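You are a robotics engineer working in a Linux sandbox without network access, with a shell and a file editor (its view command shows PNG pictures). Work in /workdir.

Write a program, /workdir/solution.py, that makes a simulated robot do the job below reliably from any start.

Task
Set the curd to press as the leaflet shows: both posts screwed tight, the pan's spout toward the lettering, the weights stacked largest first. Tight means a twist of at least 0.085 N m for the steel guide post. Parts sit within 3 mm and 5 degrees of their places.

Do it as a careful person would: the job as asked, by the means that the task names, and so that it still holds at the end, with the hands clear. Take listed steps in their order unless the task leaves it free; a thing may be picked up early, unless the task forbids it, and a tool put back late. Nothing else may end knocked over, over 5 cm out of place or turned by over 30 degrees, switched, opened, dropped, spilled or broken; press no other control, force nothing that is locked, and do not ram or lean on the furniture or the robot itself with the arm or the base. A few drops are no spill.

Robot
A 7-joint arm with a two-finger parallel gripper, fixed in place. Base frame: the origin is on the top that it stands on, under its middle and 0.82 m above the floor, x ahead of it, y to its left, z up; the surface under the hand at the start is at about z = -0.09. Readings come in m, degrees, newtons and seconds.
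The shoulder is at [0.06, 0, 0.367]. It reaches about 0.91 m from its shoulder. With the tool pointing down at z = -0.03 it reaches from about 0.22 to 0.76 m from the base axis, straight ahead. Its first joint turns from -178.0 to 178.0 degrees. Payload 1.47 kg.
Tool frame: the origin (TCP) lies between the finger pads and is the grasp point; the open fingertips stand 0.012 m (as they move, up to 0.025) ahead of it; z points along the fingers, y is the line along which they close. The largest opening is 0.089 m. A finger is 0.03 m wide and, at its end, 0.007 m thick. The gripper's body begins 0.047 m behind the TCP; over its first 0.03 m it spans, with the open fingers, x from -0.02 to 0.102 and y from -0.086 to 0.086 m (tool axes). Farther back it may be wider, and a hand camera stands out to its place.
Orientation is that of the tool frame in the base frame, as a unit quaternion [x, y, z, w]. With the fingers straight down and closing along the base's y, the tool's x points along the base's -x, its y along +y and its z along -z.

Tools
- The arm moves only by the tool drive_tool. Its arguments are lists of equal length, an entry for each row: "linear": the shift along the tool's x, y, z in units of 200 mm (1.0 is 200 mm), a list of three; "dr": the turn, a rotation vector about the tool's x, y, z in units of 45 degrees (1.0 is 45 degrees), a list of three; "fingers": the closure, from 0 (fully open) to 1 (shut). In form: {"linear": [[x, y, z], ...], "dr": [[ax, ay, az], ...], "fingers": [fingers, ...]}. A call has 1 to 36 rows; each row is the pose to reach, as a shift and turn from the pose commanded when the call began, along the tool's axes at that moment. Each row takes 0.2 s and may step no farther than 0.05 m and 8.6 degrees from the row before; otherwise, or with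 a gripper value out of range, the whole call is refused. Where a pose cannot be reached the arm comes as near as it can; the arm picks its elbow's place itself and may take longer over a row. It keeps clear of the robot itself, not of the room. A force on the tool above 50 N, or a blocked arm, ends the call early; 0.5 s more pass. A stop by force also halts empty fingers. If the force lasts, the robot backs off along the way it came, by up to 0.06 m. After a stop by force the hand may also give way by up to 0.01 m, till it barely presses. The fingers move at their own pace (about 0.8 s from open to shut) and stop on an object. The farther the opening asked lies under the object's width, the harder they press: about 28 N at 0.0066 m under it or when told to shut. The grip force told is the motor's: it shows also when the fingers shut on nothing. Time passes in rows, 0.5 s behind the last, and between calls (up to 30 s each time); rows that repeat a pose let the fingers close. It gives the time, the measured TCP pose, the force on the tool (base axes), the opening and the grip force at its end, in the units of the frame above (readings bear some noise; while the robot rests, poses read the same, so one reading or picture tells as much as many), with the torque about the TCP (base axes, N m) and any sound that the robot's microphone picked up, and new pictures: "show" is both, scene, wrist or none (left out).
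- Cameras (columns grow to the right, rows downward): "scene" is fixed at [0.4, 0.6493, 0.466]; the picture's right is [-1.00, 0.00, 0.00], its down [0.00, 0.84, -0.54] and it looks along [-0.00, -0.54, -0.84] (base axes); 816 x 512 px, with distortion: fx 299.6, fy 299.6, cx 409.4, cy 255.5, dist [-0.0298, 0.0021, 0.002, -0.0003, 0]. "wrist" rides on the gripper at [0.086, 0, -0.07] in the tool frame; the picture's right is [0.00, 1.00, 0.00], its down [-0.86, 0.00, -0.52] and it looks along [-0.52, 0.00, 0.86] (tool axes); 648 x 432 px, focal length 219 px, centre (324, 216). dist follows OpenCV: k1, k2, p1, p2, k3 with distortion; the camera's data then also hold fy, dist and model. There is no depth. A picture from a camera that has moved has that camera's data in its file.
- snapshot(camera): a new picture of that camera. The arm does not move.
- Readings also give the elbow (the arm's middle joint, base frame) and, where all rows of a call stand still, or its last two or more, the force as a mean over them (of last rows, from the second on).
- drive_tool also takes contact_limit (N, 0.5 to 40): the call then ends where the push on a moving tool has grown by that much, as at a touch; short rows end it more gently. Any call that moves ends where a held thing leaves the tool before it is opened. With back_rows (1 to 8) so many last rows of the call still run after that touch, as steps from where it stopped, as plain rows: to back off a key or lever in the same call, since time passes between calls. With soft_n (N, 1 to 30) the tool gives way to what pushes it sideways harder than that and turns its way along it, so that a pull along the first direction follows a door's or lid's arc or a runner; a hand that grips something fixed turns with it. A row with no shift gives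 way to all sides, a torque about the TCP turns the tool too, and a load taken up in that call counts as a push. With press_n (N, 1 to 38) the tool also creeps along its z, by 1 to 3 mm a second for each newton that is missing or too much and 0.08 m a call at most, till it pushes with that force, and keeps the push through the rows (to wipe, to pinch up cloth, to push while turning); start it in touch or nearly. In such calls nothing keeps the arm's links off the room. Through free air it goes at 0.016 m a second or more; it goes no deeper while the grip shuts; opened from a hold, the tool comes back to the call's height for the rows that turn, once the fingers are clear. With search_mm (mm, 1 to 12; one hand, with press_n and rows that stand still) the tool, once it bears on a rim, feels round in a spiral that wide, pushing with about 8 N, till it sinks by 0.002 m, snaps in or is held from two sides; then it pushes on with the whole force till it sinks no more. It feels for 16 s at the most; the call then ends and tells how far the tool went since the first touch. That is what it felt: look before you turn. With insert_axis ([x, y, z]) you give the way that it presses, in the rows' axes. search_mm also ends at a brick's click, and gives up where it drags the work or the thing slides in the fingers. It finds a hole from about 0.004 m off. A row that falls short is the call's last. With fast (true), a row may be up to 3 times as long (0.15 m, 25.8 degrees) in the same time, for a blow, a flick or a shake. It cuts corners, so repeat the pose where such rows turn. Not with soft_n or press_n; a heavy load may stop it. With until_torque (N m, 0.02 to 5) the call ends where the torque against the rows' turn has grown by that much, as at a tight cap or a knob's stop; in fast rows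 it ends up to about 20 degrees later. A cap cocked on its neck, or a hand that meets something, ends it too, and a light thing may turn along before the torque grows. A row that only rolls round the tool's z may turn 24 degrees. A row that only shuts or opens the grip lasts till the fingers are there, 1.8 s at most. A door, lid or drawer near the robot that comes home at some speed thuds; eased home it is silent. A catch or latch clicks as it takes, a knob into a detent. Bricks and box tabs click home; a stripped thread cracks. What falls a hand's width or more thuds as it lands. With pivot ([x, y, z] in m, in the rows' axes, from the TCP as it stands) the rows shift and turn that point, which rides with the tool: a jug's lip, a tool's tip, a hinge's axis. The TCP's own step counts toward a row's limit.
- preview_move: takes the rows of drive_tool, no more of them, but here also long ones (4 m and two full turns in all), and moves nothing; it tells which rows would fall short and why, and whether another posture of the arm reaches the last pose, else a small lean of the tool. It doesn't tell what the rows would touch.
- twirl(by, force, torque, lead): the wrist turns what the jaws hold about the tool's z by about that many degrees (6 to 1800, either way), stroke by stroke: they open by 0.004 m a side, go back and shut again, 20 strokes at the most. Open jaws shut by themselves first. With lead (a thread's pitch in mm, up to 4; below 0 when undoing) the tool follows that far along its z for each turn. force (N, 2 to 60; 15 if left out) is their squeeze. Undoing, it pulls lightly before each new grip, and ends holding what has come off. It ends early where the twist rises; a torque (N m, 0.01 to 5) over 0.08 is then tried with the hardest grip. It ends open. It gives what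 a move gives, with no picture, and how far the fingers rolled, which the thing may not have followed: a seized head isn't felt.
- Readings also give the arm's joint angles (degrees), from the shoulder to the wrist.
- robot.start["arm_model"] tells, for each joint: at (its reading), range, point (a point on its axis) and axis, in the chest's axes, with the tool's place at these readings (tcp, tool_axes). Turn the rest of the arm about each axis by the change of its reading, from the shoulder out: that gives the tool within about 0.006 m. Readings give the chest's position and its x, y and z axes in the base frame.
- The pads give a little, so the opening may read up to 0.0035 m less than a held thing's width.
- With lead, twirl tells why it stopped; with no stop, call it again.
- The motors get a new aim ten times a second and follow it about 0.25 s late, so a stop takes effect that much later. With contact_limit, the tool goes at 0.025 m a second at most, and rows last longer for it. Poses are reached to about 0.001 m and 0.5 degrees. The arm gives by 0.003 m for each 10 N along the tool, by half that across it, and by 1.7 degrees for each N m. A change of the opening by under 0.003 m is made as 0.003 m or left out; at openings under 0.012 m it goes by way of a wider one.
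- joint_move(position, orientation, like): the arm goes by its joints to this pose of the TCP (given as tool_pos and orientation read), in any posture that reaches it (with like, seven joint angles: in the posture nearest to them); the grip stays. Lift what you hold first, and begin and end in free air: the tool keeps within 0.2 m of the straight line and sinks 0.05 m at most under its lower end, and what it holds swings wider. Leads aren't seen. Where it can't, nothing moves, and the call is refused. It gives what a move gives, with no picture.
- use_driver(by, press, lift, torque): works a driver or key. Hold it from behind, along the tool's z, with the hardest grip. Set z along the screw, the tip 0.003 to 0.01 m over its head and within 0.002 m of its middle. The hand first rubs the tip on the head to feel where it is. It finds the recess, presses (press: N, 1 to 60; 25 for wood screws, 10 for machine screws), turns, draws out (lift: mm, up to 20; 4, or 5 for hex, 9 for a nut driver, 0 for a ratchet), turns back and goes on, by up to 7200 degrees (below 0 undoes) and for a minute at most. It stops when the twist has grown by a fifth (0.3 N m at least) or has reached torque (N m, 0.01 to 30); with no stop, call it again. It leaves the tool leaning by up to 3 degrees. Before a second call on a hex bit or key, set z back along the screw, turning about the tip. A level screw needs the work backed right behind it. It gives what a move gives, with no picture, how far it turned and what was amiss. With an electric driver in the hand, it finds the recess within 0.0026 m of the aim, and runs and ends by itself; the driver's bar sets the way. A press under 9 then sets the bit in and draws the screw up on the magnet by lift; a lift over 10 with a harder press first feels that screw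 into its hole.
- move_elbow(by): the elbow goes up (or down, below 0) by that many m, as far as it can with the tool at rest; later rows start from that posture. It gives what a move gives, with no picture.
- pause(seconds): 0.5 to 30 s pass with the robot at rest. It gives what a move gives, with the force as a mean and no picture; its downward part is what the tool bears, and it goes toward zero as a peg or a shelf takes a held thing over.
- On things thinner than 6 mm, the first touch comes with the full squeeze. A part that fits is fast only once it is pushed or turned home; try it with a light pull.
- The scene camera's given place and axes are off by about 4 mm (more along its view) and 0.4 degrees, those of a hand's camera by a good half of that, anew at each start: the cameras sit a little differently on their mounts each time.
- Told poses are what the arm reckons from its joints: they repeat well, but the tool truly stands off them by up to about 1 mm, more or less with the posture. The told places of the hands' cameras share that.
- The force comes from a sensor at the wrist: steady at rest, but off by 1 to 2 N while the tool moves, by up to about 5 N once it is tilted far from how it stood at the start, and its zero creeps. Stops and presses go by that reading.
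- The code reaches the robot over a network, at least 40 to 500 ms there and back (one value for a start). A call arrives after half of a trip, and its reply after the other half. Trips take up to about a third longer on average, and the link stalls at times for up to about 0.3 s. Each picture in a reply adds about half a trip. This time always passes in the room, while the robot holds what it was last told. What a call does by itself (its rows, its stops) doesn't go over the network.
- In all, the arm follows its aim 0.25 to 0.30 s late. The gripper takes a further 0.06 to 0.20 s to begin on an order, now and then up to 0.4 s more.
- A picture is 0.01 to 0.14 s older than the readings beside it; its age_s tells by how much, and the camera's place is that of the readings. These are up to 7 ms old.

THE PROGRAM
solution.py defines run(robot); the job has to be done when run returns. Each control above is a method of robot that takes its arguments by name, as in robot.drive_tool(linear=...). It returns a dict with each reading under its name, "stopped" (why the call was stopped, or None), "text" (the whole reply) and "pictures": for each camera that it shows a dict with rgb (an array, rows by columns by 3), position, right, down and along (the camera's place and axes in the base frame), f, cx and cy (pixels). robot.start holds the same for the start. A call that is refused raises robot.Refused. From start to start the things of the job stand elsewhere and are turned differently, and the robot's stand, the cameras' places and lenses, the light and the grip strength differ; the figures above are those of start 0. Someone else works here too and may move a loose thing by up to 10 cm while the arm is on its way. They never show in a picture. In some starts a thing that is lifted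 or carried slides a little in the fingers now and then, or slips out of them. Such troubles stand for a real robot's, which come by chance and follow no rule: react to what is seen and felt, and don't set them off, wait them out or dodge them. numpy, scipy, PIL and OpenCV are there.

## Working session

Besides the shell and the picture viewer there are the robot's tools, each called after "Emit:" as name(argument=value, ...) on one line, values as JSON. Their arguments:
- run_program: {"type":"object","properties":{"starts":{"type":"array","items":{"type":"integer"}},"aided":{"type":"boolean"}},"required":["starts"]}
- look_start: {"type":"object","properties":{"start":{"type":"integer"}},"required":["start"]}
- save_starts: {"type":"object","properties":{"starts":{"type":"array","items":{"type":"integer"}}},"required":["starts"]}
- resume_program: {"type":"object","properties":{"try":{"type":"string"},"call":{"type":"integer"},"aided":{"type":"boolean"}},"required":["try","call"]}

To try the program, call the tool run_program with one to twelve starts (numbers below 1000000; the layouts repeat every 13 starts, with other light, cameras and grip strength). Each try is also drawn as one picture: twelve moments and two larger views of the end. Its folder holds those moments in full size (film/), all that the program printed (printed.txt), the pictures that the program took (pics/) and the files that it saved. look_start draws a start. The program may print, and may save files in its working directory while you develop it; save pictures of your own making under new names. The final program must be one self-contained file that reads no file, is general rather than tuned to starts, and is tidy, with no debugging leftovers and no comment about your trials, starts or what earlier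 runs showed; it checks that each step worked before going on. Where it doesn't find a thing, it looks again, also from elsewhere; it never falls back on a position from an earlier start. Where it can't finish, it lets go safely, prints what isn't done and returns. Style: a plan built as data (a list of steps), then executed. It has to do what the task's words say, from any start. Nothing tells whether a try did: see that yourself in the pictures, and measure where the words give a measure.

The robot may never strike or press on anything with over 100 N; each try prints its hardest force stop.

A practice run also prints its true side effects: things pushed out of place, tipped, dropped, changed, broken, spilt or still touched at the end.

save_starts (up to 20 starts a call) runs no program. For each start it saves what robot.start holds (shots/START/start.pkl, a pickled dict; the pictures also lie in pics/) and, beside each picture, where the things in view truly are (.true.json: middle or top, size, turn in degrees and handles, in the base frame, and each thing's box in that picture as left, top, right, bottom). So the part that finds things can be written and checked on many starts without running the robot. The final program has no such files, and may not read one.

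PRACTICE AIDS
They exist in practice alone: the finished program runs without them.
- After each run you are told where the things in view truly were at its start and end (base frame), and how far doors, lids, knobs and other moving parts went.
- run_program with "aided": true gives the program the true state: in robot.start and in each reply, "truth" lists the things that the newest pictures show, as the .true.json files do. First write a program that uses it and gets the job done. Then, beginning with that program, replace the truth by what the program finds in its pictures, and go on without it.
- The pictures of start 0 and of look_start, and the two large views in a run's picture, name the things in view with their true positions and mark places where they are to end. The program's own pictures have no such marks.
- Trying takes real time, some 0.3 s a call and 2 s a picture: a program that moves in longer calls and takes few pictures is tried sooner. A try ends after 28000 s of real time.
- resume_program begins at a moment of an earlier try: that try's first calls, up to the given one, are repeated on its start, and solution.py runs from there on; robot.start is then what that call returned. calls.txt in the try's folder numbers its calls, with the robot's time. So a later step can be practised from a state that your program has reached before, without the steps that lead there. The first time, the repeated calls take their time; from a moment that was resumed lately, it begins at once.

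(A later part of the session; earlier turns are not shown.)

```bash
cd /workdir && cat src/30_arm.py src/50_bench.py
```

```text
# ---------------------------------------------------------------- the robot's body

OPEN = 0.0889
CAMERA, SIGHT = np.array([0.086, 0.0, -0.07]), np.array([-0.516, 0.0, 0.857])
STAND = [block((-140, 140), (-220, 220), (0, 100)), rod(65, (100, 400), x=60)]
MAST = 115 * DEG  # where the mast on the stand bars the first joint


def fingertip(width):
    """How far the fingertips stand ahead of the TCP at this opening."""
    return np.sqrt(0.055 ** 2 - (width / 2 - 0.009) ** 2) - 0.030


def finger_solids(width):
    gap, tip = width / 2 / MM, fingertip(width) / MM
    return [solid for side in (-1, 1) for solid in (
        block((-15, 15), (side * gap, side * (gap + 8)), (tip - 22, tip)),
        block((-16, 16), (side * gap, side * (gap + 16)), (tip - 42, tip - 22)),
        block((-17, 17), (side * (gap + 4), side * (gap + 34)), (tip - 58, tip - 42)),
        block((-19, 19), (side * 20, side * max(gap + 42, 66)), (-95, tip - 58)))]


HAND_BODY = [block((-21, 21), (-50, 50), (-70, -47)), block((-30, 30), (-50, 50), (-100, -70)),
             block((-38, 38), (-50, 50), (-170, -100)), block((72, 110), (-16, 16), (-100, -58)),
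             block((35, 75), (-8, 8), (-135, -90)), block((-62, -30), (-20, 20), (-130, -88))]


class Arm:
    """Kinematics of the arm, with the elbow kept on top."""

    def __init__(self, start):
        model = start["arm_model"]
        chest = Pose(np.array(start["chest position"]), np.array(start["chest axes"]).T)
        self.zero, self.range = np.radians(model["at"]), np.radians(model["range"])
        self.range[0, 1] = MAST
        self.points = chest.place(model["point"])
        self.axes = unit(np.array(model["axis"])) @ chest.R.T
        tool_axes = Rotation.from_matrix(np.array(model["tool_axes"]).T).as_matrix()
        self.tool = chest @ Pose(np.array(model["tcp"]), tool_axes)
        self.shoulder = self.points[0]

    def polar(self, p):
        """Bearing and distance of a place, seen from above the shoulder."""
        x, y = (p - self.shoulder)[:2]
        return np.arctan2(y, x), np.hypot(x, y)

    def at_polar(self, bearing, distance, z):
        return np.r_[self.shoulder[:2], z] + distance * heading(bearing)

    def forward(self, q):
        R, t = np.eye(3), np.zeros(3)
        points, axes = np.empty((7, 3)), np.empty((7, 3))
        for i in range(7):
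            points[i], axes[i] = R @ self.points[i] + t, R @ self.axes[i]
            R = R @ turn(self.axes[i] * (q[i] - self.zero[i]))
            t = points[i] - R @ self.points[i]
        return Pose(t, R) @ self.tool, points, axes

    def posture(self, pose):
        """Joint angles for a tool pose, with arm and forearm rolled least; None where it is out of easy reach."""
        bearing, distance = self.polar(pose.p)
        q = np.array([bearing, 2.2 * distance - 0.4, 0, 3.5 - 3.2 * distance, 0, 0.6, 0])
        q[6] = wrap(self.forward(q)[0].yaw - pose.yaw)
        rolls, ease = np.array([0, 0, 1, 0, 1, 0, 0]), np.array([10, 10, 1, 10, 1, 10, 10])
        for _ in range(30):
            tool, points, axes = self.forward(q)
            error = np.r_[pose.p - tool.p, 0.3 * cv2.Rodrigues(pose.R @ tool.R.T)[0].ravel()]
            J = np.vstack([np.cross(axes, tool.p - points).T, 0.3 * axes.T])
            back = -0.7 * rolls * q
            step = back + ease * (J.T @ np.linalg.solve((J * ease) @ J.T + 1e-5 * np.eye(6), error - J @ back))
            if np.linalg.norm(error) < 0.3 * MM and np.abs(step).max() < DEG:
                q[6] = wrap(q[6])
                inside = np.all(np.abs(q - self.range.mean(1)) < np.ptp(self.range, axis=1) / 2 - 4 * DEG)
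                return q if inside and q[3] > 33 * DEG and np.abs(rolls * q).max() < 75 * DEG else None
            q += step * min(1, 0.4 / np.abs(step).max())
            q[3] = max(q[3], 28 * DEG)
        return None

    def can_rise(self, pose, by):
        """Whether the tool can go straight up from a pose, with little roll of arm and forearm."""
        low, high = self.posture(pose), self.posture(pose.shifted(by * UP))
        return low is not None and high is not None and np.abs(high - low)[[2, 4]].max() < 25 * DEG

    def links(self, q):
        """Centres and radii of balls that cover the upper arm, the forearm and the wrist."""
        _, points, axes = self.forward(q)
        forearm, wrist, flange = points[4] - 0.26 * axes[4], points[4], points[6]
        side, motor = wrist - 0.055 * axes[5], flange - 0.09 * axes[6]
        links = [(points[1], points[2], 0.06), (points[2], points[3], 0.06), (points[3], forearm, 0.055),
                 (forearm, wrist, 0.055), (side - 0.09 * axes[4], side, 0.045),
                 (wrist, motor, 0.055), (motor, flange, 0.045)]
        return np.vstack([np.linspace(a, b, 6) for a, b, _ in links]), np.repeat([radius for *_, radius in links], 6)


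# ---------------------------------------------------------------- the things and where they are

def spread(level, up, lean, yaw):
    """How far a thing may be off, in millimetres and degrees."""
    return np.r_[np.array([level, level, up]) * MM, np.array([lean, lean, yaw]) * DEG]


ON_TABLE, PROPPED, ANYHOW = spread(10, 0.7, 0.1, 5), spread(10, 5, 3, 5), spread(10, 5, 6, 6)
LENGTHWISE = ANYHOW * (1.8, 0.4, 1.2, 1, 1, 0.5)
# In the fingers: along the pads, across them and up, then about these three.
HELD = np.array([1.5 * MM, 0.6 * MM, 0.7 * MM, 0.4 * DEG, 1.2 * DEG, 1.5 * DEG])
SLID = np.array([2.5 * MM, 0.6 * MM, 11 * MM, 0.6 * DEG, 11 * DEG, 4 * DEG])
SWUNG = SLID * (1, 1, 1, 1, 3, 1)
# The merit that it takes to find a thing, to confirm it where it is known to be, and below which it is not there.
SEEN, FAINT, GONE = 0.42, 0.28, 0.12


def slant(tool):
    """The cost of not pointing straight down."""
    return tool.lean / (10 * DEG) + (tool.lean / (45 * DEG)) ** 2


@dataclass
class Grip:
    """How a part is taken, in millimetres in its own frame.

    The fingers close on it at height or, if it has fallen over, at one of the spare heights. Their tips pass that
    point by depth, but stay above lowest. A soft part is held at a set opening.
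    """
    width: float
    height: float
    depth: float
    lowest: float = 3.0
    spare: tuple = ()
    opening: float = 0.0
    places: tuple = tuple((0, 0, yaw, 0.0) for yaw in range(0, 360, 15))

    @property
    def approach(self):
        return min(OPEN, (self.width + 21) * MM)

    @property
    def parting(self):
        return (self.width + 12) * MM

    @property
    def shut(self):
        return self.opening or self.width

    def grasps(self, tilt, pose, level):
        """Tool poses in the frame of a part at pose, at this tilt and clear of what it rests on, after their costs.

        At the slant that reaches farthest, the fingers may also stop short of the middle.
        """
        for rank, height in enumerate(pose.fallen and self.spare or [self.height]):
            depth = min(self.depth, (height - self.lowest - 15 * abs(np.sin(tilt))) / np.cos(tilt)) * MM
            for x, y, yaw, cost in self.places if depth > -4 * MM else ():
                tool = pose @ Pose(np.array([x, y, height]) * MM, pointing_down(yaw * DEG, tilt))
                sideways, across, down = -tool.R[2]
                if down > 0.55 and abs(across) < 0.25:
                    below = tool.p[2] - level
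                    below = min(below, max(self.width / 2, 10) * MM) if pose.fallen else below
                    back = fingertip(self.width * MM) - min(depth, (below - 2.2 * MM - 15 * MM * abs(sideways)) / down)
                    cost += 2 * rank + 15 * abs(across) + slant(tool)
                    for short in (0, 9, 18) if 40 * DEG < tool.lean < 50 * DEG else (0,):
                        drawn = tool.shifted(-short * MM * tool.R[:, 2] * (1, 1, 0))
                        yield cost + short, pose.inverse() @ drawn @ Pose(-back * UP)


@dataclass
class EndGrip(Grip):
    """How a round part is taken by its ends when it has rolled against something. Heights count from its axis."""
    lowest: float = -15.0
    places: tuple = ((0, 0, 0, 0.0), (0, 0, 180, 0.0))

    def grasps(self, tilt, pose, level):
        frame = upright(pose.place(self.width / 2 * MM * UP), np.arctan2(-pose.R[0, 2], pose.R[1, 2]))
        for cost, grasp in super().grasps(tilt, frame, level) if pose.fallen else ():
            yield cost, pose.inverse() @ frame @ grasp


def pan_walls():
    """Places on the pan's walls, clear of its corners and its spout."""
    return tuple((*(turn(wall * DEG * UP) @ (along, 46.6, 0))[:2], wall + flip, abs(along) / 10)
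                 for wall in (0, 90, 180, 270) for flip in (0, 180)
                 for along in ((-27, 27) if wall == 180 else (-26, -13, 0, 13, 26)))


@dataclass(eq=False)
class Thing:
    """Its pose is None till it is found. Its seat is its pose on the base, once it is set.

    Of its grips the first is the usual one; grip is the one in use.
    Toppled is the angle by which it lies when it has fallen over, and flank its colour then, if that differs.
    A reversible part serves either way up. Lost is where it left the fingers.
    """
    name: str
    shape: Shape
    grips: list = ()
    cell: float = 2 * MM
    toppled: float = None
    flank: tuple = None
    reversible: bool = False
    leeway: np.ndarray = field(default_factory=ON_TABLE.copy)
    grip: Grip = None
    pose: Pose = None
    seat: Pose = None
    lost: np.ndarray = None

    def __post_init__(self):
        self.grip = first_of(self.grips)

    @property
    def form(self):
        return self.shape.at(self.pose)

    @property
    def ready(self):
        """Whether it can go to its place without being stood up first."""
        return self.shape is POST or not self.pose.fallen

    def looks(self, pose):
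        """Its shape at a pose. Lying on its side, it has its spots along the top of its solids."""
        form = self.shape.at(pose)
        if pose.fallen:
            shares = np.linspace(-0.8, 0.8, 9)[:, None]
            spine = np.vstack([s.pose.place(shares * s.half * np.eye(3)[2 * s.round])
                               for s in form.solids[:2 if self.flank else 1]]) + 0.1 * UP
            for _ in range(4):
                spine -= np.min([s.distance(spine) for s in form.solids], axis=0)[:, None] * UP
            form.spots = np.c_[spine, np.tile(self.flank or form.spots[0, 3:], (len(spine), 1))]
        return form

    def rests(self):
        """The ways it may come to rest, as poses over a level surface's origin."""
        rests = [Pose(np.zeros(3))]
        if self.toppled:
            lying = self.shape.at(Pose(np.zeros(3), turn([self.toppled * DEG, 0, 0])))
            rests.append(Pose(-np.r_[lying.middle[:2], lying.edges[:, 2].min()], turn([self.toppled * DEG, 0, 0])))
        return rests


def make_things():
    across_bar = tuple((0, 0, yaw, abs(np.cos(yaw * DEG))) for yaw in range(0, 360, 15))
    roller = dict(toppled=90, reversible=True)
    things = [Thing("base", BASE, cell=3 * MM), Thing("rack", RACK, cell=3 * MM), Thing("curd stand", COASTER),
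              Thing("pan", PAN, [Grip(2.7, 15, 7, lowest=6.5, places=pan_walls())], cell=3 * MM),
              Thing("curd", CURD, [Grip(51, 26, 14, lowest=9, opening=45)], leeway=spread(10, 2, 4, 1), **roller),
              Thing("hoop", HOOP, [Grip(61, 57, 13, spare=(57, 40)), EndGrip(70, 22, 10)], **roller),
              Thing("follower", FOLLOWER, [Grip(26, 43, 13, lowest=14)], toppled=106.5, flank=BEECH),
              Thing("bar", BAR, [Grip(12, 80, 15, lowest=18, spare=(50, 70, 88), places=across_bar)], cell=3 * MM,
                    toppled=101),
              Thing("large weight", LARGE, [Grip(58, 24, 4.5), EndGrip(28, 4, 10)], **roller),
              Thing("medium weight", MEDIUM, [Grip(50, 15, 8), EndGrip(23, 4, 10)], **roller),
              Thing("small weight", SMALL, [Grip(42, 14, 8), EndGrip(22, 4, 10)], **roller)]
    things += [Thing(name, POST, [Grip(16, 134, 17, spare=(88, 68, 108, 48, 138, 22))], toppled=90,
                     leeway=spread(3, 0.2, 0.5, 1)) for name in ("first post", "second post")]
    things += [Thing(name, LEAFLET, cell=5 * MM, leeway=spread(10, 2, 1, 5)) for name in ("leaflet", "other leaflet")]
    return {thing.name: thing for thing in things}


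class Bench:
    """What is known of the table and the things on it."""

    def __init__(self, start):
        picture = start["pictures"]["wrist"]
        self.mount = Pose((np.array(picture["position"]) - start["tool_pos"]) @ camera_axes(picture))
        self.level, self.table, self.relief = start["tool_pos"][2] - 0.24, None, None
        self.things, self.first_views = make_things(), []
        self.base, self.rack = self.things["base"], self.things["rack"]

    def all_of(self, form):
        return [thing for thing in self.things.values() if thing.shape is form]

    def rack_holes(self):
        return [upright(self.rack.pose.place([x * MM, 0, 8 * MM])) for x in RACK_HOLES]

    def stands(self, thing):
        """Whether a part is upright and down on the table, its stand or its rack."""
        return thing.pose.lean < 8 * DEG and thing.pose.p[2] < self.level + 15 * MM

    def solids(self, *but):
        there = [t for t in self.things.values() if t.pose and t.lost is None and t not in but]
        return [solid.at(t.pose) for t in there for solid in t.shape.solids]

    def obstacles(self, *but):
        """The clutter first, which is only roughly known, then the table and the things."""
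        table = Solid(Pose((self.level - 1) * UP), np.array([3.0, 3.0, 1.0]))
        return [self.relief or table, table] + self.solids(*but)

    def merit(self, thing, pose, views):
        """From 0 to 1: how well the views bear out that the thing is at pose."""
        edges, colour = agreement(views, thing.looks(pose), self.table, self.solids(thing))
        return edges * np.sqrt(colour)

    def refine(self, thing, pose, views, leeway, rounds=()):
        """The best supported pose near the given one, after its merit. The leeway's x is the way the part leans."""
        frame = upright(pose.place(thing.shape.middle), np.arctan2(pose.R[1, 2], pose.R[0, 2]))
        inside = frame.inverse() @ pose
        form, others = thing.shape.at(inside), self.solids(thing)

        def judge(fitted):
            return self.merit(thing, fitted @ inside, views)

        frame = fit(views, form, frame, leeway, (8, 6, 4, 3, 2, 2), others)
        best = judge(frame), frame
        if rounds:
            best = max(best, explore(views, form, frame, leeway, judge, rounds, others), key=mark)
        elif 0.22 < best[0] < 0.55:
            near = np.minimum(leeway, 1.5 * thing.cell / np.repeat([1, form.radius], 3))
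            best = max(best, explore(views, form, frame, near, judge, (8,), others), key=mark)
        return best[0], best[1] @ inside

    def hollow(self, views, pose):
        """Above 0 where the views show a bore in the foot of a post at pose, below 0 where they show a plain face."""
        points, solids = pose.place(np.vstack([ring(radius, -0.5)[:, :3] for radius in (1, 2, 3)])), self.solids()
        faces = [tint(sample(view.image, view.project(points[view.shows(points, solids)])))[:, 2] for view in views]
        return max((np.ptp(shades) - 0.55 for shades in faces if len(shades) > 8), default=0)

    def taken(self, thing, pose):
        """Whether a pose sinks into the table or clashes with a thing that the part does not fit into."""
        form = thing.shape.at(pose)
        points = np.vstack([s.skin(0.03) for s in form.solids] + [s.pose.p for s in form.solids])
        nested = {POST: [self.rack], RACK: self.all_of(POST)}.get(thing.shape, [])
        foot = form.edges[:, 2].min() - self.level
        if foot > 15 * MM and not pose.fallen:
            nested += [t for t in self.things.values() if t is self.base or t.seat and t.shape is not thing.shape]
        return foot < -5 * MM or any(
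            other.distance(points).min() < -5 * MM or any(s.distance(other.pose.p) < -5 * MM for s in form.solids)
            for other in self.solids(thing, *nested))

    def spot_base(self, views, wood, centre):
        """The merit and the pose of the base on a table of this colour well below centre, and that colour."""
        self.table = wood
        scan = Scan(views, Grid(centre, 0.7, 4 * MM), find_level(views, wood, centre, centre[2] - 0.25), wood)
        fits = [fit(views, BASE, pose, spread(10, 10, 0.1, 5), (6, 4, 3, 2, 2)) for pose in scan.candidates(BASE, 4)]
        return max(((self.merit(self.base, p, views), p, wood) for p in fits), key=mark, default=(0, None, wood))

    def search(self, things, views, centre, half, least=SEEN):
        """Look for things that stand on the table about centre, the best supported first. Returns those not found."""
        scans, fits, found = {}, {}, []
        for thing in things:
            if thing.cell not in scans:
                scans[thing.cell] = Scan(views, Grid(centre, half, thing.cell), self.level, self.table)
            if thing.shape not in fits:
                starts = scans[thing.cell].candidates(thing.shape, 25 if thing.shape is LEAFLET else 4)
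                starts += [thing.pose] if thing.pose else []
                fits[thing.shape] = [self.refine(thing, pose, views, thing.leeway) for pose in starts]
            found += [(merit, thing, pose) for merit, pose in fits[thing.shape]]
        missing = list(things)
        for merit, thing, pose in sorted(found, key=mark, reverse=True):
            if thing in missing and merit > least and not self.taken(thing, pose):
                thing.pose = pose
                missing.remove(thing)
        return missing

    def follow_parts(self, view, held):
        """Where a view shows bare table in the place of a loose part, look for the part round about."""
        for thing in self.things.values():
            if thing.grip and thing.pose and thing.lost is None and thing is not held and thing.shape is not POST \
                    and self.stands(thing) and view.shows(thing.form.edges[:, :3], self.solids(thing)).mean() > 0.9 \
                    and self.merit(thing, thing.pose, [view]) < GONE:
                self.search([thing], [view], thing.pose.p, 0.14)

    def seek(self, thing, views, centre, half, hints):
        """Look for a part that may have fallen over, or onto something. Returns its merit, pose and leeway.

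        What the first views already showed at a place does not count, nor does what lies off the table.
        """
        misleading = [t for t in self.all_of(LEAFLET) + self.all_of(thing.shape) if t.pose and t is not thing]
        views = [view.without(s for t in misleading for s in t.form.solids) for view in views]
        grid = Grid(centre, half, max(thing.cell, half / 200))
        starts = [(pose, ON_TABLE) for pose in [thing.pose] + hints]
        for height in np.array([0, 12, 24, 34]) * MM:
            scan = Scan(views, grid, self.level + height, self.table)
            for rest in thing.rests():
                form = thing.looks(rest).from_above() if rest.fallen else thing.shape
                poses = scan.candidates(form, 3 if height else 8)
                starts += [(pose @ rest, PROPPED if height else ON_TABLE) for pose in poses]

        def tried(start, leeway, rounds=()):
            merit, pose = self.refine(thing, start, views, leeway, rounds)
            barred = self.taken(thing, pose) or self.relief.room(pose.place(thing.shape.middle))[0] < -0.05
            old = 1 if barred else max(0, self.merit(thing, pose, self.first_views))
            return merit - old - 0.06 * (leeway is not ON_TABLE), pose, leeway

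        found = sorted((tried(*start) for start in starts), key=mark, reverse=True)
        if found[0][0] < 0.6:
            found += [tried(pose, ANYHOW, (24, 12, 6)) for _, pose, _ in found[:4]]
        return max(found, key=mark)

    def in_fingers(self, thing, hold, view, width):
        """How well the view shows a held part, and its pose in the tool's frame."""
        across = view.tool.R[:, 1]
        along = unit(np.cross(across, UP))
        pads = Pose(view.tool.place((fingertip(width) - 0.01) * UP), np.c_[along, across, np.cross(along, across)])
        inside = pads.inverse() @ view.tool @ hold
        form = thing.shape.at(inside).squeezed(thing.grip.shut / thing.grip.width)

        def judge(fitted):
            """A part slides or swings down in the fingers rather than up."""
            moved = pads.inverse() @ fitted
            swung_out = abs(moved.R[0] @ form.middle) - abs(form.middle[0])
            doubt = 0.02 * np.abs(np.r_[moved.p, turn_of(moved.R)] / SLID).sum() + 0.03 * max(moved.p[2] / MM, 0)
            doubt += np.clip(0.02 * swung_out / MM, 0, 0.1)
            return agreement([view], form.at(fitted), self.table)[0] - doubt

        fits = [(drop, fit([view], form, pads @ Pose(-drop * MM * UP), HELD, (6, 4, 3, 2, 2))) for drop in (0, 2.5, 5)]
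        best = max(((judge(fitted) - 0.01 * drop, fitted) for drop, fitted in fits), key=mark)
        for leeway, enough in ((SLID, 0.7), (SWUNG, 0.45)):
            if best[0] < enough:
                slid = explore([view], form, pads @ Pose(-0.011 * UP), leeway, judge, (90, 30, 12))
                if slid[0] > best[0] + 0.08 and not close(slid[1], pads, 3, 3):
                    best = slid
        return best[0], view.tool.inverse() @ best[1] @ inside

    def press(self):
        """The base with all that is set on it, as one shape."""
        return sum((t.shape.at(t.seat) for t in self.things.values() if t.seat), BASE)

    def follow_press(self, views, starts, hidden_by=()):
        """The base's pose as the views have it near one of the starts, or None. The parts on it follow."""
        shape = self.press()
        poses = [fit(views, shape, start, spread(3, 0.7, 0.1, 1), (8, 6, 4, 3, 2, 2), hidden_by) for start in starts]
        edges, pose = max(((agreement(views, form.at(p), self.table, [*shape.at(p).solids, *hidden_by])[0], p)
                           for p in poses for form in (shape, BASE)), key=mark)
        if edges < 0.5:
            return None
        self.base.pose = upright(np.r_[pose.p[:2], self.level], pose.yaw)
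        for thing in self.things.values():
            if thing.seat:
                thing.pose = self.base.pose @ thing.seat
        return pose
```

```bash
cd /workdir && cat src/60_hand.py
```

```text
# ---------------------------------------------------------------- moving

RASH = 100  # the cost of a tool pose that reaches into the clutter


def plumb(a, b):
    """Whether one pose lies straight over the other, turned alike."""
    return np.hypot(*(a.p - b.p)[:2]) < 3 * MM and np.linalg.norm(turn_of(a.R.T @ b.R)) < 2 * DEG


class Hand:
    """Moves the tool clear of what the bench is known to hold, and takes pictures."""

    def __init__(self, robot, bench):
        self.robot, self.bench, self.arm = robot, bench, Arm(robot.start)
        self.reading = robot.start
        self.aim = self.pose
        self.asked = OPEN
        self.held, self.hold = None, None
        self.shunned, self.knocks = [], 0

    @property
    def pose(self):
        return Pose(np.array(self.reading["tool_pos"]), Rotation.from_quat(self.reading["orientation"]).as_matrix())

    @property
    def joints(self):
        return np.radians(self.reading["joint angles"])

    @property
    def width(self):
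        return self.reading["width"]

    @property
    def stopped(self):
        return self.reading["stopped"] or ""

    @property
    def load(self):
        """The solids of the held part, in the tool's frame."""
        return self.held.shape.at(self.hold).solids if self.held else []

    def misfit(self, thing):
        """By how many millimetres what the fingers press on is wider than the part; minus infinity for nothing."""
        empty = self.width < 1 * MM or self.reading["grasp_force"] < 0.6
        return -np.inf if empty else self.width / MM - thing.grip.shut

    def call(self, control, aim=None, **arguments):
        """Run a control of the robot. Tells whether the tool stands at aim afterwards."""
        try:
            self.reading = getattr(self.robot, control)(**arguments)
            if "left the tool" in self.stopped:
                self.reading = self.robot.pause(seconds=1)
        except self.robot.Refused as refusal:
            raise Refusal(f"{control} was refused: {refusal}") from None
        arrived = bool(aim) and not self.stopped and close(aim, self.pose, 4, 2)
        self.aim = aim if arrived else self.pose
        if self.held and self.misfit(self.held) < -7:
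            self.held.lost = (self.pose @ self.hold).p
            self.release()
            raise Trouble("it slipped out of the fingers")
        if re.search("passed its limit|blocked", self.stopped):
            self.knocks += 1
            self.shunned += [aim or self.pose] * 2
            raise Knock("the hand ran into something")
        return arrived

    def rows(self, poses, **options):
        steps = [self.aim.inverse() @ pose for pose in poses]
        return self.call("drive_tool", poses[-1], linear=[(s.p / 0.2).tolist() for s in steps],
                         dr=[(turn_of(s.R) / (45 * DEG)).tolist() for s in steps],
                         fingers=[float(np.clip(1 - self.asked / OPEN, 0, 1))] * len(steps), show="none", **options)

    def slide(self, goal, step=15 * MM, **options):
        """A straight move. Tells whether it got there."""
        shift, twist = goal.p - self.aim.p, turn_of(goal.R @ self.aim.R.T)
        count = int(min(35, max(np.linalg.norm(shift) / step, np.linalg.norm(twist) / (4 * DEG))) + 1)
        shares = (np.arange(count) + 1) / count
        return self.rows([Pose(self.aim.p + k * shift, turn(k * twist) @ self.aim.R) for k in shares], **options)

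    def rise(self, by, **options):
        return self.slide(self.aim.shifted(by * UP), **options)

    def jaws(self, width):
        self.asked = float(np.clip(width, 0, OPEN))
        self.rows([self.aim] * 3)

    def open(self, width):
        """Set the empty fingers to an opening, first rising till there is room for it."""
        points, solids = self.pose.place(self.skin(width)), self.bench.solids()
        cramped = (any(s.distance(points + by * UP).min() < 4 * MM for s in solids) for by in np.arange(12) * 0.02)
        by = 0.02 * sum(takewhile(bool, cramped))
        if by and width > self.width:
            self.rise(by)
        self.jaws(width)

    def release(self):
        thing, self.held = self.held, None
        self.jaws(thing.grip.parting)

    def look(self):
        """Take a picture, and note the loose parts that it shows to have been moved."""
        view = View(self.robot.snapshot(camera="wrist")["pictures"]["wrist"], self.pose, self.width, self.bench.mount)
        self.bench.follow_parts(view.without(solid.at(self.pose) for solid in self.load), self.held)
        return view

    def skin(self, width, load=()):
        """Points over the hand and its load, in the tool's frame."""
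        return np.vstack([s.skin(8 * MM) for s in finger_solids(width) + HAND_BODY + list(load)])

    def gaps(self, q, skin, obstacles):
        """The distance of hand and arm from each obstacle, and from the robot's stand."""
        points = self.arm.forward(q)[0].place(skin)
        balls, radii = self.arm.links(q)
        middle = (points.min(0) + points.max(0)) / 2
        extent = np.linalg.norm(points - middle, axis=1).max()
        gaps = []
        for solid, first in [(s, 0) for s in obstacles] + [(s, -12) for s in STAND]:
            gap = (solid.distance(balls[first:]) - radii[first:]).min()
            near = solid.distance(middle) < extent + 0.03
            gaps.append(min(gap, solid.distance(points).min()) if near else gap)
        return np.array(gaps)

    def cost(self, pose, skin, obstacles, least):
        """How cramped a tool pose is; infinite if it is out of reach, too near a known thing or has failed twice."""
        q = self.arm.posture(pose)
        failures = sum(close(pose, Pose(np.r_[bad.p[:2], pose.p[2]], bad.R), 30, 25) for bad in self.shunned)
        if q is None or failures > 1:
            return np.inf
        gaps = self.gaps(q, skin, obstacles)
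        if gaps[1:].min() < least:
            return np.inf
        crowding = np.clip(1 - gaps / 0.025, 0, 2) ** 2
        strain = q ** 2 @ (0, 0, 3, 0, 1, 0, 0.1) + max(q[3] / DEG - 166, 0) / 2
        return 4 * crowding[2:].sum() + crowding[0] + RASH * (gaps[0] < -0.012) + strain + 10 * failures

    def shun(self, pose, why):
        """Note that a tool pose gave trouble, so that another is chosen the next time."""
        self.shunned.append(pose)
        return Trouble(why)

    def raised(self, pose, level):
        """A pose within reach over the given one, at this level; the pose itself if there is none."""
        bearing, distance = self.arm.polar(pose.p)
        for out, R in ((distance, pose.R), (np.clip(distance, 0.27, 0.66), pose.R),
                       (np.clip(distance, 0.27, 0.66), pointing_down(pose.yaw))):
            via = Pose(self.arm.at_polar(bearing, out, level), R)
            if level > pose.p[2] + 2 * MM and self.arm.posture(via) is not None:
                return via
        return pose

    def route(self, goal, margin):
        """Poses to pass on the lowest way to goal that keeps the margin, or None."""
        start, end = (self.pose, self.joints), (goal, self.arm.posture(goal))
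        if end[1] is None:
            return None
        skin = self.skin(self.width, self.load)
        obstacles, marks = self.bench.obstacles(self.held), np.array([np.zeros(3), CAMERA])
        ends = [(pose.place(marks), self.gaps(q, skin, obstacles) - 3 * MM) for pose, q in (start, end)]

        def free(q):
            """Right over an end, the hand may come as near to things as it does there."""
            here = self.arm.forward(q)[0].place(marks)
            needed = [gaps + 0.3 * np.hypot(*(here - there).T[:2]).max() for there, gaps in ends]
            return np.all(self.gaps(q, skin, obstacles) > np.minimum(np.minimum(*needed), margin))

        def clear(first, second):
            (a, qa), (b, qb) = first, second
            if plumb(a, b):
                places = np.linspace(a.p, b.p, 2 + int(abs(a.p[2] - b.p[2]) / 0.03))
                way = [self.arm.posture(Pose(p, b.R)) for p in places]
                return all(q is not None and free(q) for q in way[1:])
            way = np.linspace(qa, qb, 2 + int(np.abs((qb - qa) * (1, 1, 1, 1, 0.5, 0.5, 0.4)).max() / (2 * DEG)))
            tcp = np.array([self.arm.forward(q)[0].p for q in way])
            return tcp[:, 2].min() > min(a.p[2], b.p[2]) - 0.04 and all(map(free, way[1:])) \
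                and np.linalg.norm(tcp - np.linspace(a.p, b.p, len(tcp)), axis=1).max() < 0.17

        if clear(start, end):
            return [goal]
        for level in np.arange(min(self.pose.p[2], goal.p[2]) + 0.025, self.bench.level + 0.52, 0.025):
            up, over = [[(top, self.arm.posture(top))] if top is not pose else []
                        for pose in (start[0], goal) for top in [self.raised(pose, level)]]
            halfway = self.raised(self.arm.forward((([start] + up)[-1][1] + (over + [end])[0][1]) / 2)[0], level)
            for between in ([], [(halfway, self.arm.posture(halfway))]):
                stops = [start] + up + between + over + [end]
                if all(q is not None for _, q in stops) and all(map(clear, stops, stops[1:])):
                    return [pose for pose, _ in stops[1:]]
        return None

    def swing(self, goal, q):
        """Go to goal by the joints, in the posture nearest to q, or else half way. Tells whether it got there."""
        half = (self.joints + q) / 2
        for pose, like in ((goal, q), (self.arm.forward(half)[0], half)):
            with suppress(Refusal):
                return self.call("joint_move", pose, position=pose.p.tolist(), like=np.degrees(like).tolist(),
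                                 orientation=Rotation.from_matrix(pose.R).as_quat().tolist()) and pose is goal
        raise self.shun(goal, "the robot finds no way there")

    def unroll(self):
        """Bring an elbow that stands out to the side on top, in short swings about the place of the tool."""
        p, rolled = self.pose.p, self.joints
        on_top = self.arm.posture(Pose(p, pointing_down(self.arm.polar(p)[0])))
        for q in np.linspace(rolled, on_top, 1 + int(abs(rolled[2]) / (25 * DEG)))[1:] if on_top is not None else ():
            self.swing(Pose(p, pointing_down(self.arm.forward(q)[0].yaw)), q)

    def stops(self, goal):
        for margin in (0.035, 0.02, 0.008):
            stops = self.route(goal, margin)
            if stops:
                return stops
        raise self.shun(goal, "there is no clear way")

    def go(self, stop):
        """One leg of a route, resumed if it falls short. Short legs and those straight down stop at a touch."""
        for _ in range(3):
            if plumb(self.aim, stop) and stop.p[2] > self.aim.p[2]:
                arrived = self.slide(stop)
            elif plumb(self.aim, stop) or close(self.aim, stop, 40, 15):
                arrived = self.slide(stop, step=5 * MM, contact_limit=6)
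            else:
                arrived = self.swing(stop, self.arm.posture(stop))
            if arrived:
                return
            if self.stopped or np.linalg.norm(self.reading["force"]) > 6:
                break
        raise self.shun(stop, "a move ended early")

    def travel(self, goal):
        for stop in self.stops(goal):
            self.go(stop)
```

```bash
cd /workdir && sed -n 1,300p src/70_job.py
```

```text
# ---------------------------------------------------------------- the job

@dataclass(frozen=True)
class Step:
    """An action on a part, after which its foot is at x and z on the base, in millimetres.

    It slides down by entry before it sits, centred on the part that is named as its guide.
    """
    action: str
    part: str
    x: float
    z: float
    entry: float = 0
    guide: str = None

    @property
    def lift(self):
        return (self.entry + 30) * MM


PLAN = [
    Step("place", "first post", x=STUDS[0], z=32, entry=7),
    Step("tighten", "first post", x=STUDS[0], z=27),
    Step("place", "second post", x=STUDS[1], z=32, entry=7),
    Step("tighten", "second post", x=STUDS[1], z=27),
    Step("place", "pan", x=0, z=20.3, entry=4.5),
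    Step("place", "curd", x=0, z=30.1, entry=3.5),
    Step("place", "hoop", x=0, z=25.2, entry=46, guide="curd"),
    Step("place", "follower", x=0, z=69.3, entry=25.5, guide="hoop"),
    Step("place", "bar", x=0, z=125.6, entry=61),
    Step("place", "large weight", x=0, z=141.5, entry=85, guide="bar"),
    Step("place", "medium weight", x=0, z=169.1, entry=57.5, guide="bar"),
    Step("place", "small weight", x=0, z=192.4, entry=34, guide="bar"),
]

TRIES, KNOCKS = 12, 2  # the job is given up after so many tries at one step, or so many knocks
HOVER = 35 * MM
TIGHT, PITCH, THREAD = 0.14, 1.25, 1100  # N m; mm; degrees that a post turns at the least before it is down
TILTS = [0] + [way * tilt * DEG for way in (1, -1) for tilt in (5, 10, 16, 22, 28, 36, 45, 54, 68, 90)]
NUDGES = np.array([(0, 0, 0)] * 3 + [(1.2, 0, 0), (-0.6, 1, 0), (-0.6, -1, 0)]) * MM


class Job:
    def __init__(self, robot):
        self.bench = Bench(robot.start)
        self.hand = Hand(robot, self.bench)
        self.arm, self.things, self.base = self.hand.arm, self.bench.things, self.bench.base
        self.done, self.tries = set(), Counter()

    # ------------------------------------------------------------ finding

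    def views_from(self, poses):
        views = []
        for pose in poses:
            try:
                self.hand.travel(pose)
                views.append(self.hand.look())
            except Trouble:
                continue
        return views

    def overview(self, bearing, turns):
        """Views of the near and the far part of the table, from above the leaflets and not far round from the base."""
        ahead = self.arm.polar(self.base.pose.p)[0]
        ways = ahead + np.clip(wrap(bearing - ahead) + np.radians(turns), -70 * DEG, 70 * DEG)
        return self.views_from(
            Pose(self.arm.at_polar(way, distance, self.bench.level + 0.33), pointing_down(way, tilt * DEG))
            for k, way in enumerate(ways) for distance, tilt in [(0.38, 5), (0.58, 28)][::1 if k % 2 else -1])

    def close_view(self, target, yaw, tilt):
        """A view of target from as near as there is room for, if any."""
        R, skin, obstacles = pointing_down(yaw, tilt), self.hand.skin(self.hand.width), self.bench.obstacles()
        poses = [Pose(target - R @ (CAMERA + distance * SIGHT), R) for distance in (0.19, 0.22, 0.25, 0.29, 0.34)]
        return self.views_from([pose for pose in poses if self.hand.cost(pose, skin, obstacles, 0.02) < RASH][:1])

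    def find_base(self):
        hand, bench = self.hand, self.bench
        hand.rise(0.1)
        with suppress(Trouble):
            hand.unroll()
        bearing, z, views = self.arm.polar(hand.pose.p)[0], hand.pose.p[2], []
        centre = self.arm.at_polar(bearing, 0.4, z)
        for turns in ((0, -25, 25), (55, 85), (-55, -85)):
            views += self.views_from(Pose(self.arm.at_polar(way, 0.5, z), pointing_down(way, 20 * DEG))
                                     for way in bearing + np.radians(turns))
            if len(views) < 2:
                continue
            merit, pose, bench.table = max((bench.spot_base(views, c, centre) for c in table_colours(views)), key=mark)
            if merit > SEEN:
                self.base.pose, bench.level = pose, pose.p[2]
                return
        raise Trouble("the base was not found")

    def calibrate(self, views):
        """Correct the camera's mount and the table's height on the base."""
        pose = fit(views, BASE, self.base.pose, spread(10, 10, 0.05, 5), (8, 6, 4, 3, 3, 2, 2, 2),
                   self.bench.solids(self.base), self.bench.mount)
        self.base.pose, self.bench.level = upright(pose.p, pose.yaw), pose.p[2]

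    def find_things(self):
        bench, views = self.bench, []
        bearing, centre = self.arm.polar(self.base.pose.p)[0], self.base.pose.p
        posts, leaflets = bench.all_of(POST), bench.all_of(LEAFLET)
        missing = [t for t in self.things.values() if t not in posts + leaflets + [self.base]]
        for turns, least in (((-35, 0, 35), SEEN), ((70, 18, -18, -70), SEEN), ((-50, -9, 9, 50), FAINT)):
            views += self.overview(bearing, turns)
            self.calibrate(views)
            for leaflet in leaflets:
                leaflet.pose = None
            unseen = bench.search(leaflets, views, centre, 0.75, 0.34)
            missing = bench.search(missing, views, centre, 0.6, least)
            if all(thing.shape is COASTER for thing in missing) and unseen != leaflets:
                break
        if any(thing.shape is not COASTER for thing in missing):
            raise Trouble("not found: " + ", ".join(thing.name for thing in missing))
        for post, hole in zip(posts, bench.rack_holes()):
            post.pose = hole
        known = bench.solids(*leaflets)
        bench.relief = Relief(views, Grid(centre, 0.7, 6 * MM), bench.level, bench.table, known)
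        return views

    def side_views(self, side):
        """Views of a long side of the base, from one place after another."""
        outward, face = self.base.pose.yaw + side * np.pi / 2, self.base.pose.place([0, side * 0.04, 0.02])
        for aside, tilt in ((-35, -15), (35, -15), (-50, 0), (50, 0), (0, 0), (-65, -15), (65, -15)):
            yield from self.close_view(face, outward + aside * DEG, tilt * DEG)

    def study_base(self, views):
        """Measure the base from all round, and turn its frame so that the lettering faces its -y."""
        more, seen = {side: self.side_views(side) for side in (-1, 1)}, {-1: [], 1: []}
        for _ in range(3):
            for side in seen:
                seen[side] += islice(more[side], 2)
            views = self.close_view(self.base.pose.p, self.arm.polar(self.base.pose.p)[0], 25 * DEG) + views
            self.calibrate(seen[-1] + seen[1] + views)
            behind = lettering(seen[1], self.base.pose, 1) - lettering(seen[-1], self.base.pose, -1)
            if abs(behind) > 0.1:
                self.base.pose = upright(self.base.pose.p, self.base.pose.yaw + np.pi * (behind > 0))
                return
        raise Trouble("the lettering was not found")

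    def survey(self):
        self.find_base()
        views = self.find_things()
        self.study_base(views)
        parts = [thing for thing in self.things.values() if thing.grip]
        for part in parts:
            part.pose = fit(views, part.shape, part.pose, part.leeway, (3, 2, 2), self.bench.solids(part))
        self.bench.first_views = [view.without(s for part in parts for s in part.form.solids) for view in views]

    def sight(self, thing, views):
        """Bring a loose part's pose up to date. Tells whether the views show it."""
        if thing.shape is not POST and not self.bench.search([thing], views, thing.pose.p, 0.17):
            return True
        merit, pose = self.bench.refine(thing, thing.pose, views, thing.leeway)
        if merit > FAINT:
            thing.pose = pose
        return merit > FAINT

    def find_again(self, thing, hints):
        """Look for a lost part, first about where it was lost and then all over the table."""
        bench, bearing, views = self.bench, self.arm.polar(thing.lost)[0], []
        self.hand.open(OPEN)
        for turns, half, least in (((-10, 10), 0.28, 0.38), ((32, -32), 0.6, 0.33), ((-65, 65), 0.8, 0.25)):
            views += self.overview(bearing, turns)
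            if thing.shape is POST:
                bench.search([bench.rack], views, bench.rack.pose.p, 0.2)
                hints = hints[:1] + bench.rack_holes()
            merit, pose, leeway = bench.seek(thing, views, thing.lost, half, hints)
            if merit > least:
                thing.pose, lost, thing.lost = pose, thing.lost, None
                if leeway is ON_TABLE and not pose.fallen or self.inspect(thing, views):
                    return
                thing.lost = lost
        raise Trouble("it was not found again")

    def inspect(self, thing, views):
        """Measure a part that lies or leans from beyond both its ends, and find a post's foot by its hole.

        Tells whether the part is there.
        """
        near = []
        for end in thing.shape.ends(thing.pose):
            outward = np.arctan2(-end.R[1, 2], -end.R[0, 2])
            near += first_of(self.close_view(end.p, outward + aside * DEG, 0) for aside in (35, -35, 0, 60, -60)) or []
        near = near or self.close_view(thing.form.middle, self.arm.polar(thing.pose.p)[0], 25 * DEG)
        if not near:
            return False
        leeway = LENGTHWISE if thing.shape is POST else ANYHOW
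        merit, thing.pose = self.bench.refine(thing, thing.pose, near + views[-4:], leeway, (60, 24, 10))
        if thing.shape is POST and thing.pose.fallen:
            thing.pose = max(POST.ends(thing.pose), key=lambda end: self.bench.hollow(near, end))
        return merit > FAINT

    def find_press(self):
        """Look for the base about where it was."""
        bench, old = self.bench, self.base.pose
        views = self.overview(self.arm.polar(old.p)[0], (-15, 15))
        found = Scan(views, Grid(old.p, 0.2, self.base.cell), bench.level, bench.table).candidates(BASE, 4)
        if not bench.follow_press(views, [old] + [BASE.like(pose, old) for pose in found]):
            raise Trouble("the press was not found again")

    def regard(self):
        """Measure how the part sits in the fingers. Returns the view, if it shows the part."""
        hand, view = self.hand, self.hand.look()
        merit, hold = self.bench.in_fingers(hand.held, hand.hold, view, hand.width)
        if merit < 0.25:
            return None
        hand.hold = hold
        return view

    def seated(self, step, views):
        """Whether the views show the step's part in its place. If so, its seat is noted."""
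        bench, thing = self.bench, self.things[step.part]
        press = bench.follow_press(views, [self.base.pose], thing.form.solids)
        if not press:
            return False
        others, place = bench.solids(thing), upright(np.array([step.x, 0, step.z]) * MM)
        start = upright(np.r_[thing.pose.p[:2], press.p[2] + place.p[2]], thing.pose.yaw)
        pose = fit(views, thing.shape, start, spread(2, 0.5, 0.5, 2), (6, 4, 3, 2, 2), others)
        seat = press.inverse() @ pose
        if agreement(views, thing.shape.at(pose), bench.table, others)[0] < 0.35 \
                or not close(thing.shape.like(seat, place), place, 2.5, 3.5):
            return False
        thing.pose, thing.seat = pose, seat
        return True

    def check(self, step, views=()):
        """Whether the step's part is in its place; where the views leave doubt, it is looked at from elsewhere."""
        middle = self.things[step.part].form.middle
        for aside in (0, -40, 40):
            views = views or self.close_view(middle, self.arm.polar(middle)[0] + aside * DEG, 0)
            if views and self.seated(step, views):
                return True
            views = ()
        return False

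    # ------------------------------------------------------------ planning

    def goals(self, step):
        """The poses at which the step's part may be let go."""
        place = np.array([step.x, 0, step.z]) * MM
        if step.guide:
            guide = self.things[step.guide]
            mouth = guide.seat.place([0, 0, (step.z + step.entry) * MM - guide.seat.p[2]])
            place[:2] = mouth[:2] * (0.6 if guide.grip.opening else 1)
        return self.things[step.part].shape.turns(self.base.pose @ upright(place))

    def free_spots(self, thing, rest):
        """Some spots of bare table with room for a part, well within reach; the roomy and near ones first."""
        bench, bearings = self.bench, self.arm.polar(self.base.pose.p)[0] + np.arange(-80, 81, 1.5) * DEG
        spots = np.array([self.arm.at_polar(bearing, distance, bench.level)
                          for distance in np.arange(0.27, 0.69, 0.01) for bearing in bearings])
        room = np.min([bench.relief.room(spots)] + [s.distance(spots) for s in bench.solids(thing) + STAND], axis=0)
        room -= thing.shape.at(rest).radius
        ample = 0.08 if thing.pose.fallen else 0.04
        merit = np.minimum(room, ample) - 0.05 * np.linalg.norm(spots - thing.pose.p, axis=1)
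        chosen = []
        for spot in spots[room > 0][np.argsort(-merit[room > 0])]:
            if len(chosen) < 7 and all(np.linalg.norm(spot - other) > 0.1 for other in chosen):
                chosen.append(spot)
        return chosen

    def stagings(self, step):
        """Sets of poses on bare table from which the step's part can go on: upright, or else lying more handily.

        A fallen post is not stood up.
        """
        thing = self.things[step.part]
        for rest in thing.rests()[thing.shape is POST:] if thing.pose.fallen else thing.rests()[:1]:
            for spot in self.free_spots(thing, rest):
                standing = [upright(spot, yaw * DEG) for yaw in range(0, 360, 15)]
                if rest.fallen:
                    onward = (self.goals(step), step.lift) if thing.shape is POST else (standing, HOVER)
                    lying = [upright(spot, self.arm.polar(spot)[0] - yaw * DEG) @ rest for yaw in range(0, 181, 15)]
                    yield [turned for pose in lying if self.best_grasp(thing, thing.grips[0], pose, *onward)[0] < 30
                           for turned in thing.shape.turns(pose)]
                else:
                    yield standing

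    def best_goal(self, thing, grip, grasp, goals, lift, least, costs):
        """The cheapest goal for a part held by this grasp, after its cost. Costs keeps those of tool poses."""
        best = np.inf, None
        for goal in goals:
            tool = goal @ grasp
            key = tuple(np.round(np.r_[tool.p, tool.R.ravel()], 3))
            if key not in costs:
                costs[key] = np.inf
                if tool.R[2, 2] < -0.3 and abs(tool.R[2, 1]) < 0.3 and self.arm.can_rise(tool, lift):
                    skin = self.hand.skin(grip.parting - 2 * MM)
                    costs[key] = slant(tool) + self.hand.cost(tool, skin, self.bench.obstacles(thing), least)
            best = min(best, (costs[key], goal), key=mark)
        return best

    def best_grasp(self, thing, grip, pose, goals, lift):
        """A tool pose in the part's frame that fits both at pose and at one of the goals, after its cost."""
        skin, obstacles = self.hand.skin(grip.approach), self.bench.obstacles(thing) + thing.shape.at(pose).solids
        best, costs = (np.inf, None), {}
```

```bash
cd /workdir && sed -n 300,560p src/70_job.py
```

```text
        best, costs = (np.inf, None), {}
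        grasps = [entry for tilt in TILTS for entry in grip.grasps(tilt, pose, self.bench.level)]
        for cost, grasp in sorted(grasps, key=mark) if goals else ():
            tool = pose @ grasp
            if cost < best[0]:
                cost += self.hand.cost(tool, skin, obstacles, 1 * MM)
            if cost < best[0] and self.arm.can_rise(tool, 0.05):
                cost += self.best_goal(thing, grip, grasp, goals, lift, 1.5 * MM, costs)[0]
                best = min(best, (cost, grasp), key=mark)
        return best

    def choose_grasp(self, step):
        """A grasp that fits one of the step's goals or else a staging. A fallen part is taken by its handier end."""
        thing = self.things[step.part]
        ends = thing.shape.ends(thing.pose) if thing.reversible and thing.pose.fallen else [thing.pose]
        direct, found = [(self.goals(step), step.lift)] * thing.ready, [(np.inf, None, thing.grip, thing.pose)]
        for goals, lift in chain(direct, zip(self.stagings(step), repeat(HOVER))):
            found += [(*self.best_grasp(thing, grip, pose, goals, lift), grip, pose)
                      for grip in thing.grips for pose in ends]
            if min(map(mark, found)) < RASH:
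                break
        _, grasp, thing.grip, thing.pose = min(found, key=mark)
        if not grasp:
            thing.lost = thing.pose.p
            raise Trouble("there is no way to grasp it")
        return grasp

    # ------------------------------------------------------------ handling

    def reach_for(self, thing, grasp):
        """Bring the open fingers round a part by eye. Tells whether it stayed where it was."""
        hand, planned = self.hand, thing.pose
        hand.open(thing.grip.approach)
        hand.travel(hand.raised(planned @ grasp, (planned @ grasp).p[2] + 0.09))
        for above in (0.04, 0):
            if not self.sight(thing, [hand.look()]):
                thing.lost = thing.pose.p
                raise Trouble("it is not where it was")
            thing.pose = thing.shape.like(thing.pose, planned)
            if not close(thing.pose, planned, 12, 10):
                return False
            if not hand.slide((thing.pose @ grasp).shifted(above * UP), step=4 * MM, contact_limit=5):
                raise hand.shun(thing.pose @ grasp, "the fingers did not get round it")
        return True

    def take(self, step):
        """Pick the step's part up. Tells whether it hangs as it was taken.

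        A fallen part may swing down in the fingers, so it is lifted by stages till it is still.
        """
        hand, thing = self.hand, self.things[step.part]
        for _ in range(4):
            grasp = self.choose_grasp(step)
            if self.reach_for(thing, grasp):
                break
        else:
            raise Trouble("it does not stay put")
        hand.jaws(thing.grip.opening * MM)
        if abs(hand.misfit(thing)) > min(4, 0.7 * thing.grip.shut):
            hand.jaws(thing.grip.approach)
            raise hand.shun(hand.pose, "the fingers did not close on it")
        hand.held, hand.hold = thing, grasp.inverse()
        for _ in range(5 if thing.pose.fallen else 1):
            hold, start = hand.hold, hand.aim
            loose = thing.pose.fallen or self.bench.stands(thing)
            hand.rise(0.045 if loose else max(step.lift - 0.02, 0.045), step=5 * MM, contact_limit=12)
            if "force" in hand.stopped:
                hand.slide(start, step=3 * MM)
                hand.release()
                raise Trouble("it does not come up")
            if self.regard() and close(hand.hold, hold, 6, 5):
                return True
        return False

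    def carry(self, goals, lift):
        """Take the held part to lift over the best of the goals. Returns that goal; None if none fits the hold."""
        hand = self.hand
        for _ in range(4):
            hold = hand.hold
            _, goal = self.best_goal(hand.held, hand.held.grip, hold.inverse(), goals, lift, 0.5 * MM, {})
            if not goal:
                return None
            for stop in hand.stops((goal @ hold.inverse()).shifted(lift * UP)):
                hand.go(stop)
                self.regard()
                if not close(hand.hold, hold, 4, 3):
                    break
            else:
                return goal
        raise Trouble("it keeps sliding in the fingers")

    def align(self, place, offset):
        """Steer the held part by eye to an offset from a place on the base. Returns that place; None if it slid."""
        hand, hold = self.hand, self.hand.hold
        for _ in range(4):
            view = self.regard()
            if not view or not close(hand.hold, hold, 4, 3):
                return None
            press = self.bench.follow_press([view], [self.base.pose], [solid.at(view.tool) for solid in hand.load])
            if not press:
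                self.find_press()
                return None
            over = (press @ place @ hand.hold.inverse()).shifted(offset)
            settled = close(over, hand.pose, 3, 2)
            hand.slide(over, step=4 * MM, contact_limit=5)
            if settled:
                return press @ place
        return None

    def lower(self, z, slack):
        """Lower the held part till it bears. Tells whether its foot is then near height z; if not, it is lifted."""
        hand = self.hand

        def above():
            return (hand.pose @ hand.hold).p[2] - z

        start, near = above(), slack + 1.5 * MM
        for _ in range(5):
            before = above()
            for level, step in ((max(start - 0.009, near), 1.2 * MM), (near, 4 * MM), (-near - MM, 0.7 * MM)):
                if above() > level + MM and not hand.rise(level - above(), step=step, contact_limit=3):
                    break
            if above() < slack or above() > before - MM:
                break
        if -slack - MM < above() < slack:
            return True
        hand.rise(start + 0.004 - above(), step=5 * MM, contact_limit=12)
        return False

    def insert(self, step):
        """Bring the held part over its place by eye, then lower it by feel. Tells whether it went in."""
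        for nudge in NUDGES:
            goal = self.carry(self.goals(step), step.lift)
            if not goal:
                return False
            goal = self.align(self.base.pose.inverse() @ goal, nudge + (step.entry + 4) * MM * UP)
            if goal and self.lower(goal.p[2], 2.5 * MM):
                return True
        return False

    def put_down(self, step, places=()):
        """Set the held part at one of the places, or else on bare table."""
        hand, thing = self.hand, self.hand.held
        goal = first_of(self.carry(goals, HOVER) for goals in chain([places], self.stagings(step)))
        if not goal:
            raise Trouble("it cannot be put down")
        if not self.lower(goal.p[2], 20 * MM):
            raise Trouble("it does not come to rest")
        thing.pose, thing.lost = goal, goal.p if goal.fallen else None
        hand.release()
        hand.rise(0.05)

    def withdraw(self, thing):
        """Lift the open fingers off a part. Returns the view from there."""
        self.hand.rise(max(thing.form.edges[:, 2].max() + 0.05 - self.hand.pose.p[2], 0.04))
        return [self.hand.look()]

    # ------------------------------------------------------------ the actions; each tells whether its step is done

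    def place(self, step):
        hand, thing = self.hand, self.things[step.part]
        if thing.lost is not None:
            goal = self.goals(step)[0]
            self.find_again(thing, [goal])
            if close(thing.shape.like(thing.pose, goal), goal, 5, 8) and self.check(step):
                return True
        if not hand.held and not self.take(step) and self.bench.stands(thing):
            self.put_down(step, [thing.pose])
            return False
        if not (thing.ready and self.insert(step)):
            self.put_down(step)
            return False
        thing.pose = hand.pose @ hand.hold
        hand.release()
        if not self.check(step, self.withdraw(thing)):
            thing.lost = thing.pose.p
            raise Trouble("it does not sit right")
        return True

    def screw(self):
        """Turn what the fingers are round till it is tight. If it binds early, it is backed off and run in anew."""
        hand, rolled, backed = self.hand, 0, False
        for _ in range(5):
            hand.call("twirl", by=1800, force=15, torque=TIGHT, lead=PITCH)
            rolled += hand.reading["fingers rolled"]
            slip = re.search(r"too hard.* about ([\d.]+) N m", hand.stopped)
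            if "torque asked for" in hand.stopped or slip and float(slip[1]) >= 0.1:
                if rolled > THREAD or backed:
                    return True
                backed = True
                hand.call("twirl", by=-200, force=30, lead=-PITCH)
        return False

    def tighten(self, step):
        hand, post = self.hand, self.things[step.part]
        axis = upright(np.r_[post.pose.place(0.15 * UP)[:2], post.pose.p[2]])
        skin, obstacles = hand.skin(post.grip.parting), self.bench.obstacles(post)
        tool = min((axis @ grasp for _, grasp in post.grip.grasps(0, axis, self.bench.level)),
                   key=lambda pose: hand.cost(pose, skin, obstacles, 1 * MM))
        hand.open(post.grip.parting)
        hand.travel(tool.shifted(0.05 * UP))
        if not hand.slide(tool, step=4 * MM, contact_limit=5):
            raise Trouble("the fingers did not get round it")
        tight = self.screw()
        hand.jaws(post.grip.parting)
        post.seat = upright(np.r_[post.seat.p[:2], step.z * MM])
        if not self.check(step, self.withdraw(post)):
            if not tight:
                post.seat, post.lost = None, post.pose.p
            raise Trouble("it does not stand on its stud")
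        return tight

    # ------------------------------------------------------------ working through the plan

    @property
    def left(self):
        return [step for step in PLAN if step not in self.done or not self.things[step.part].seat]

    def attempt(self, step):
        self.tries[step] += 1
        try:
            if getattr(self, step.action)(step):
                self.done.add(step)
        except FAILURES as trouble:
            print(f"{step.action} {step.part}: {trouble}")
            self.back_off()

    def back_off(self):
        with suppress(*FAILURES):
            if self.hand.pose.p[2] < self.bench.level + 0.35:
                self.hand.rise(0.05, step=5 * MM, contact_limit=12)

    def let_go(self):
        """Leave what is held on the table or, failing that, on what lies below it."""
        hand = self.hand
        for _ in range(2):
            with suppress(*FAILURES):
                if hand.held:
                    self.put_down(self.left[0])
        with suppress(*FAILURES):
            if hand.held:
                hand.rise(self.bench.level - hand.pose.p[2], step=3 * MM, contact_limit=3)
                hand.release()
        self.back_off()


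def run(robot):
    job = Job(robot)
    try:
        job.survey()
    except FAILURES as trouble:
        print(f"survey: {trouble}")
    else:
        while job.left and job.tries[job.left[0]] < TRIES and job.hand.knocks < KNOCKS:
            job.attempt(job.left[0])
    job.let_go()
    if job.left:
        print("Not done: " + ", ".join(f"{step.action} {step.part}" for step in job.left))
```

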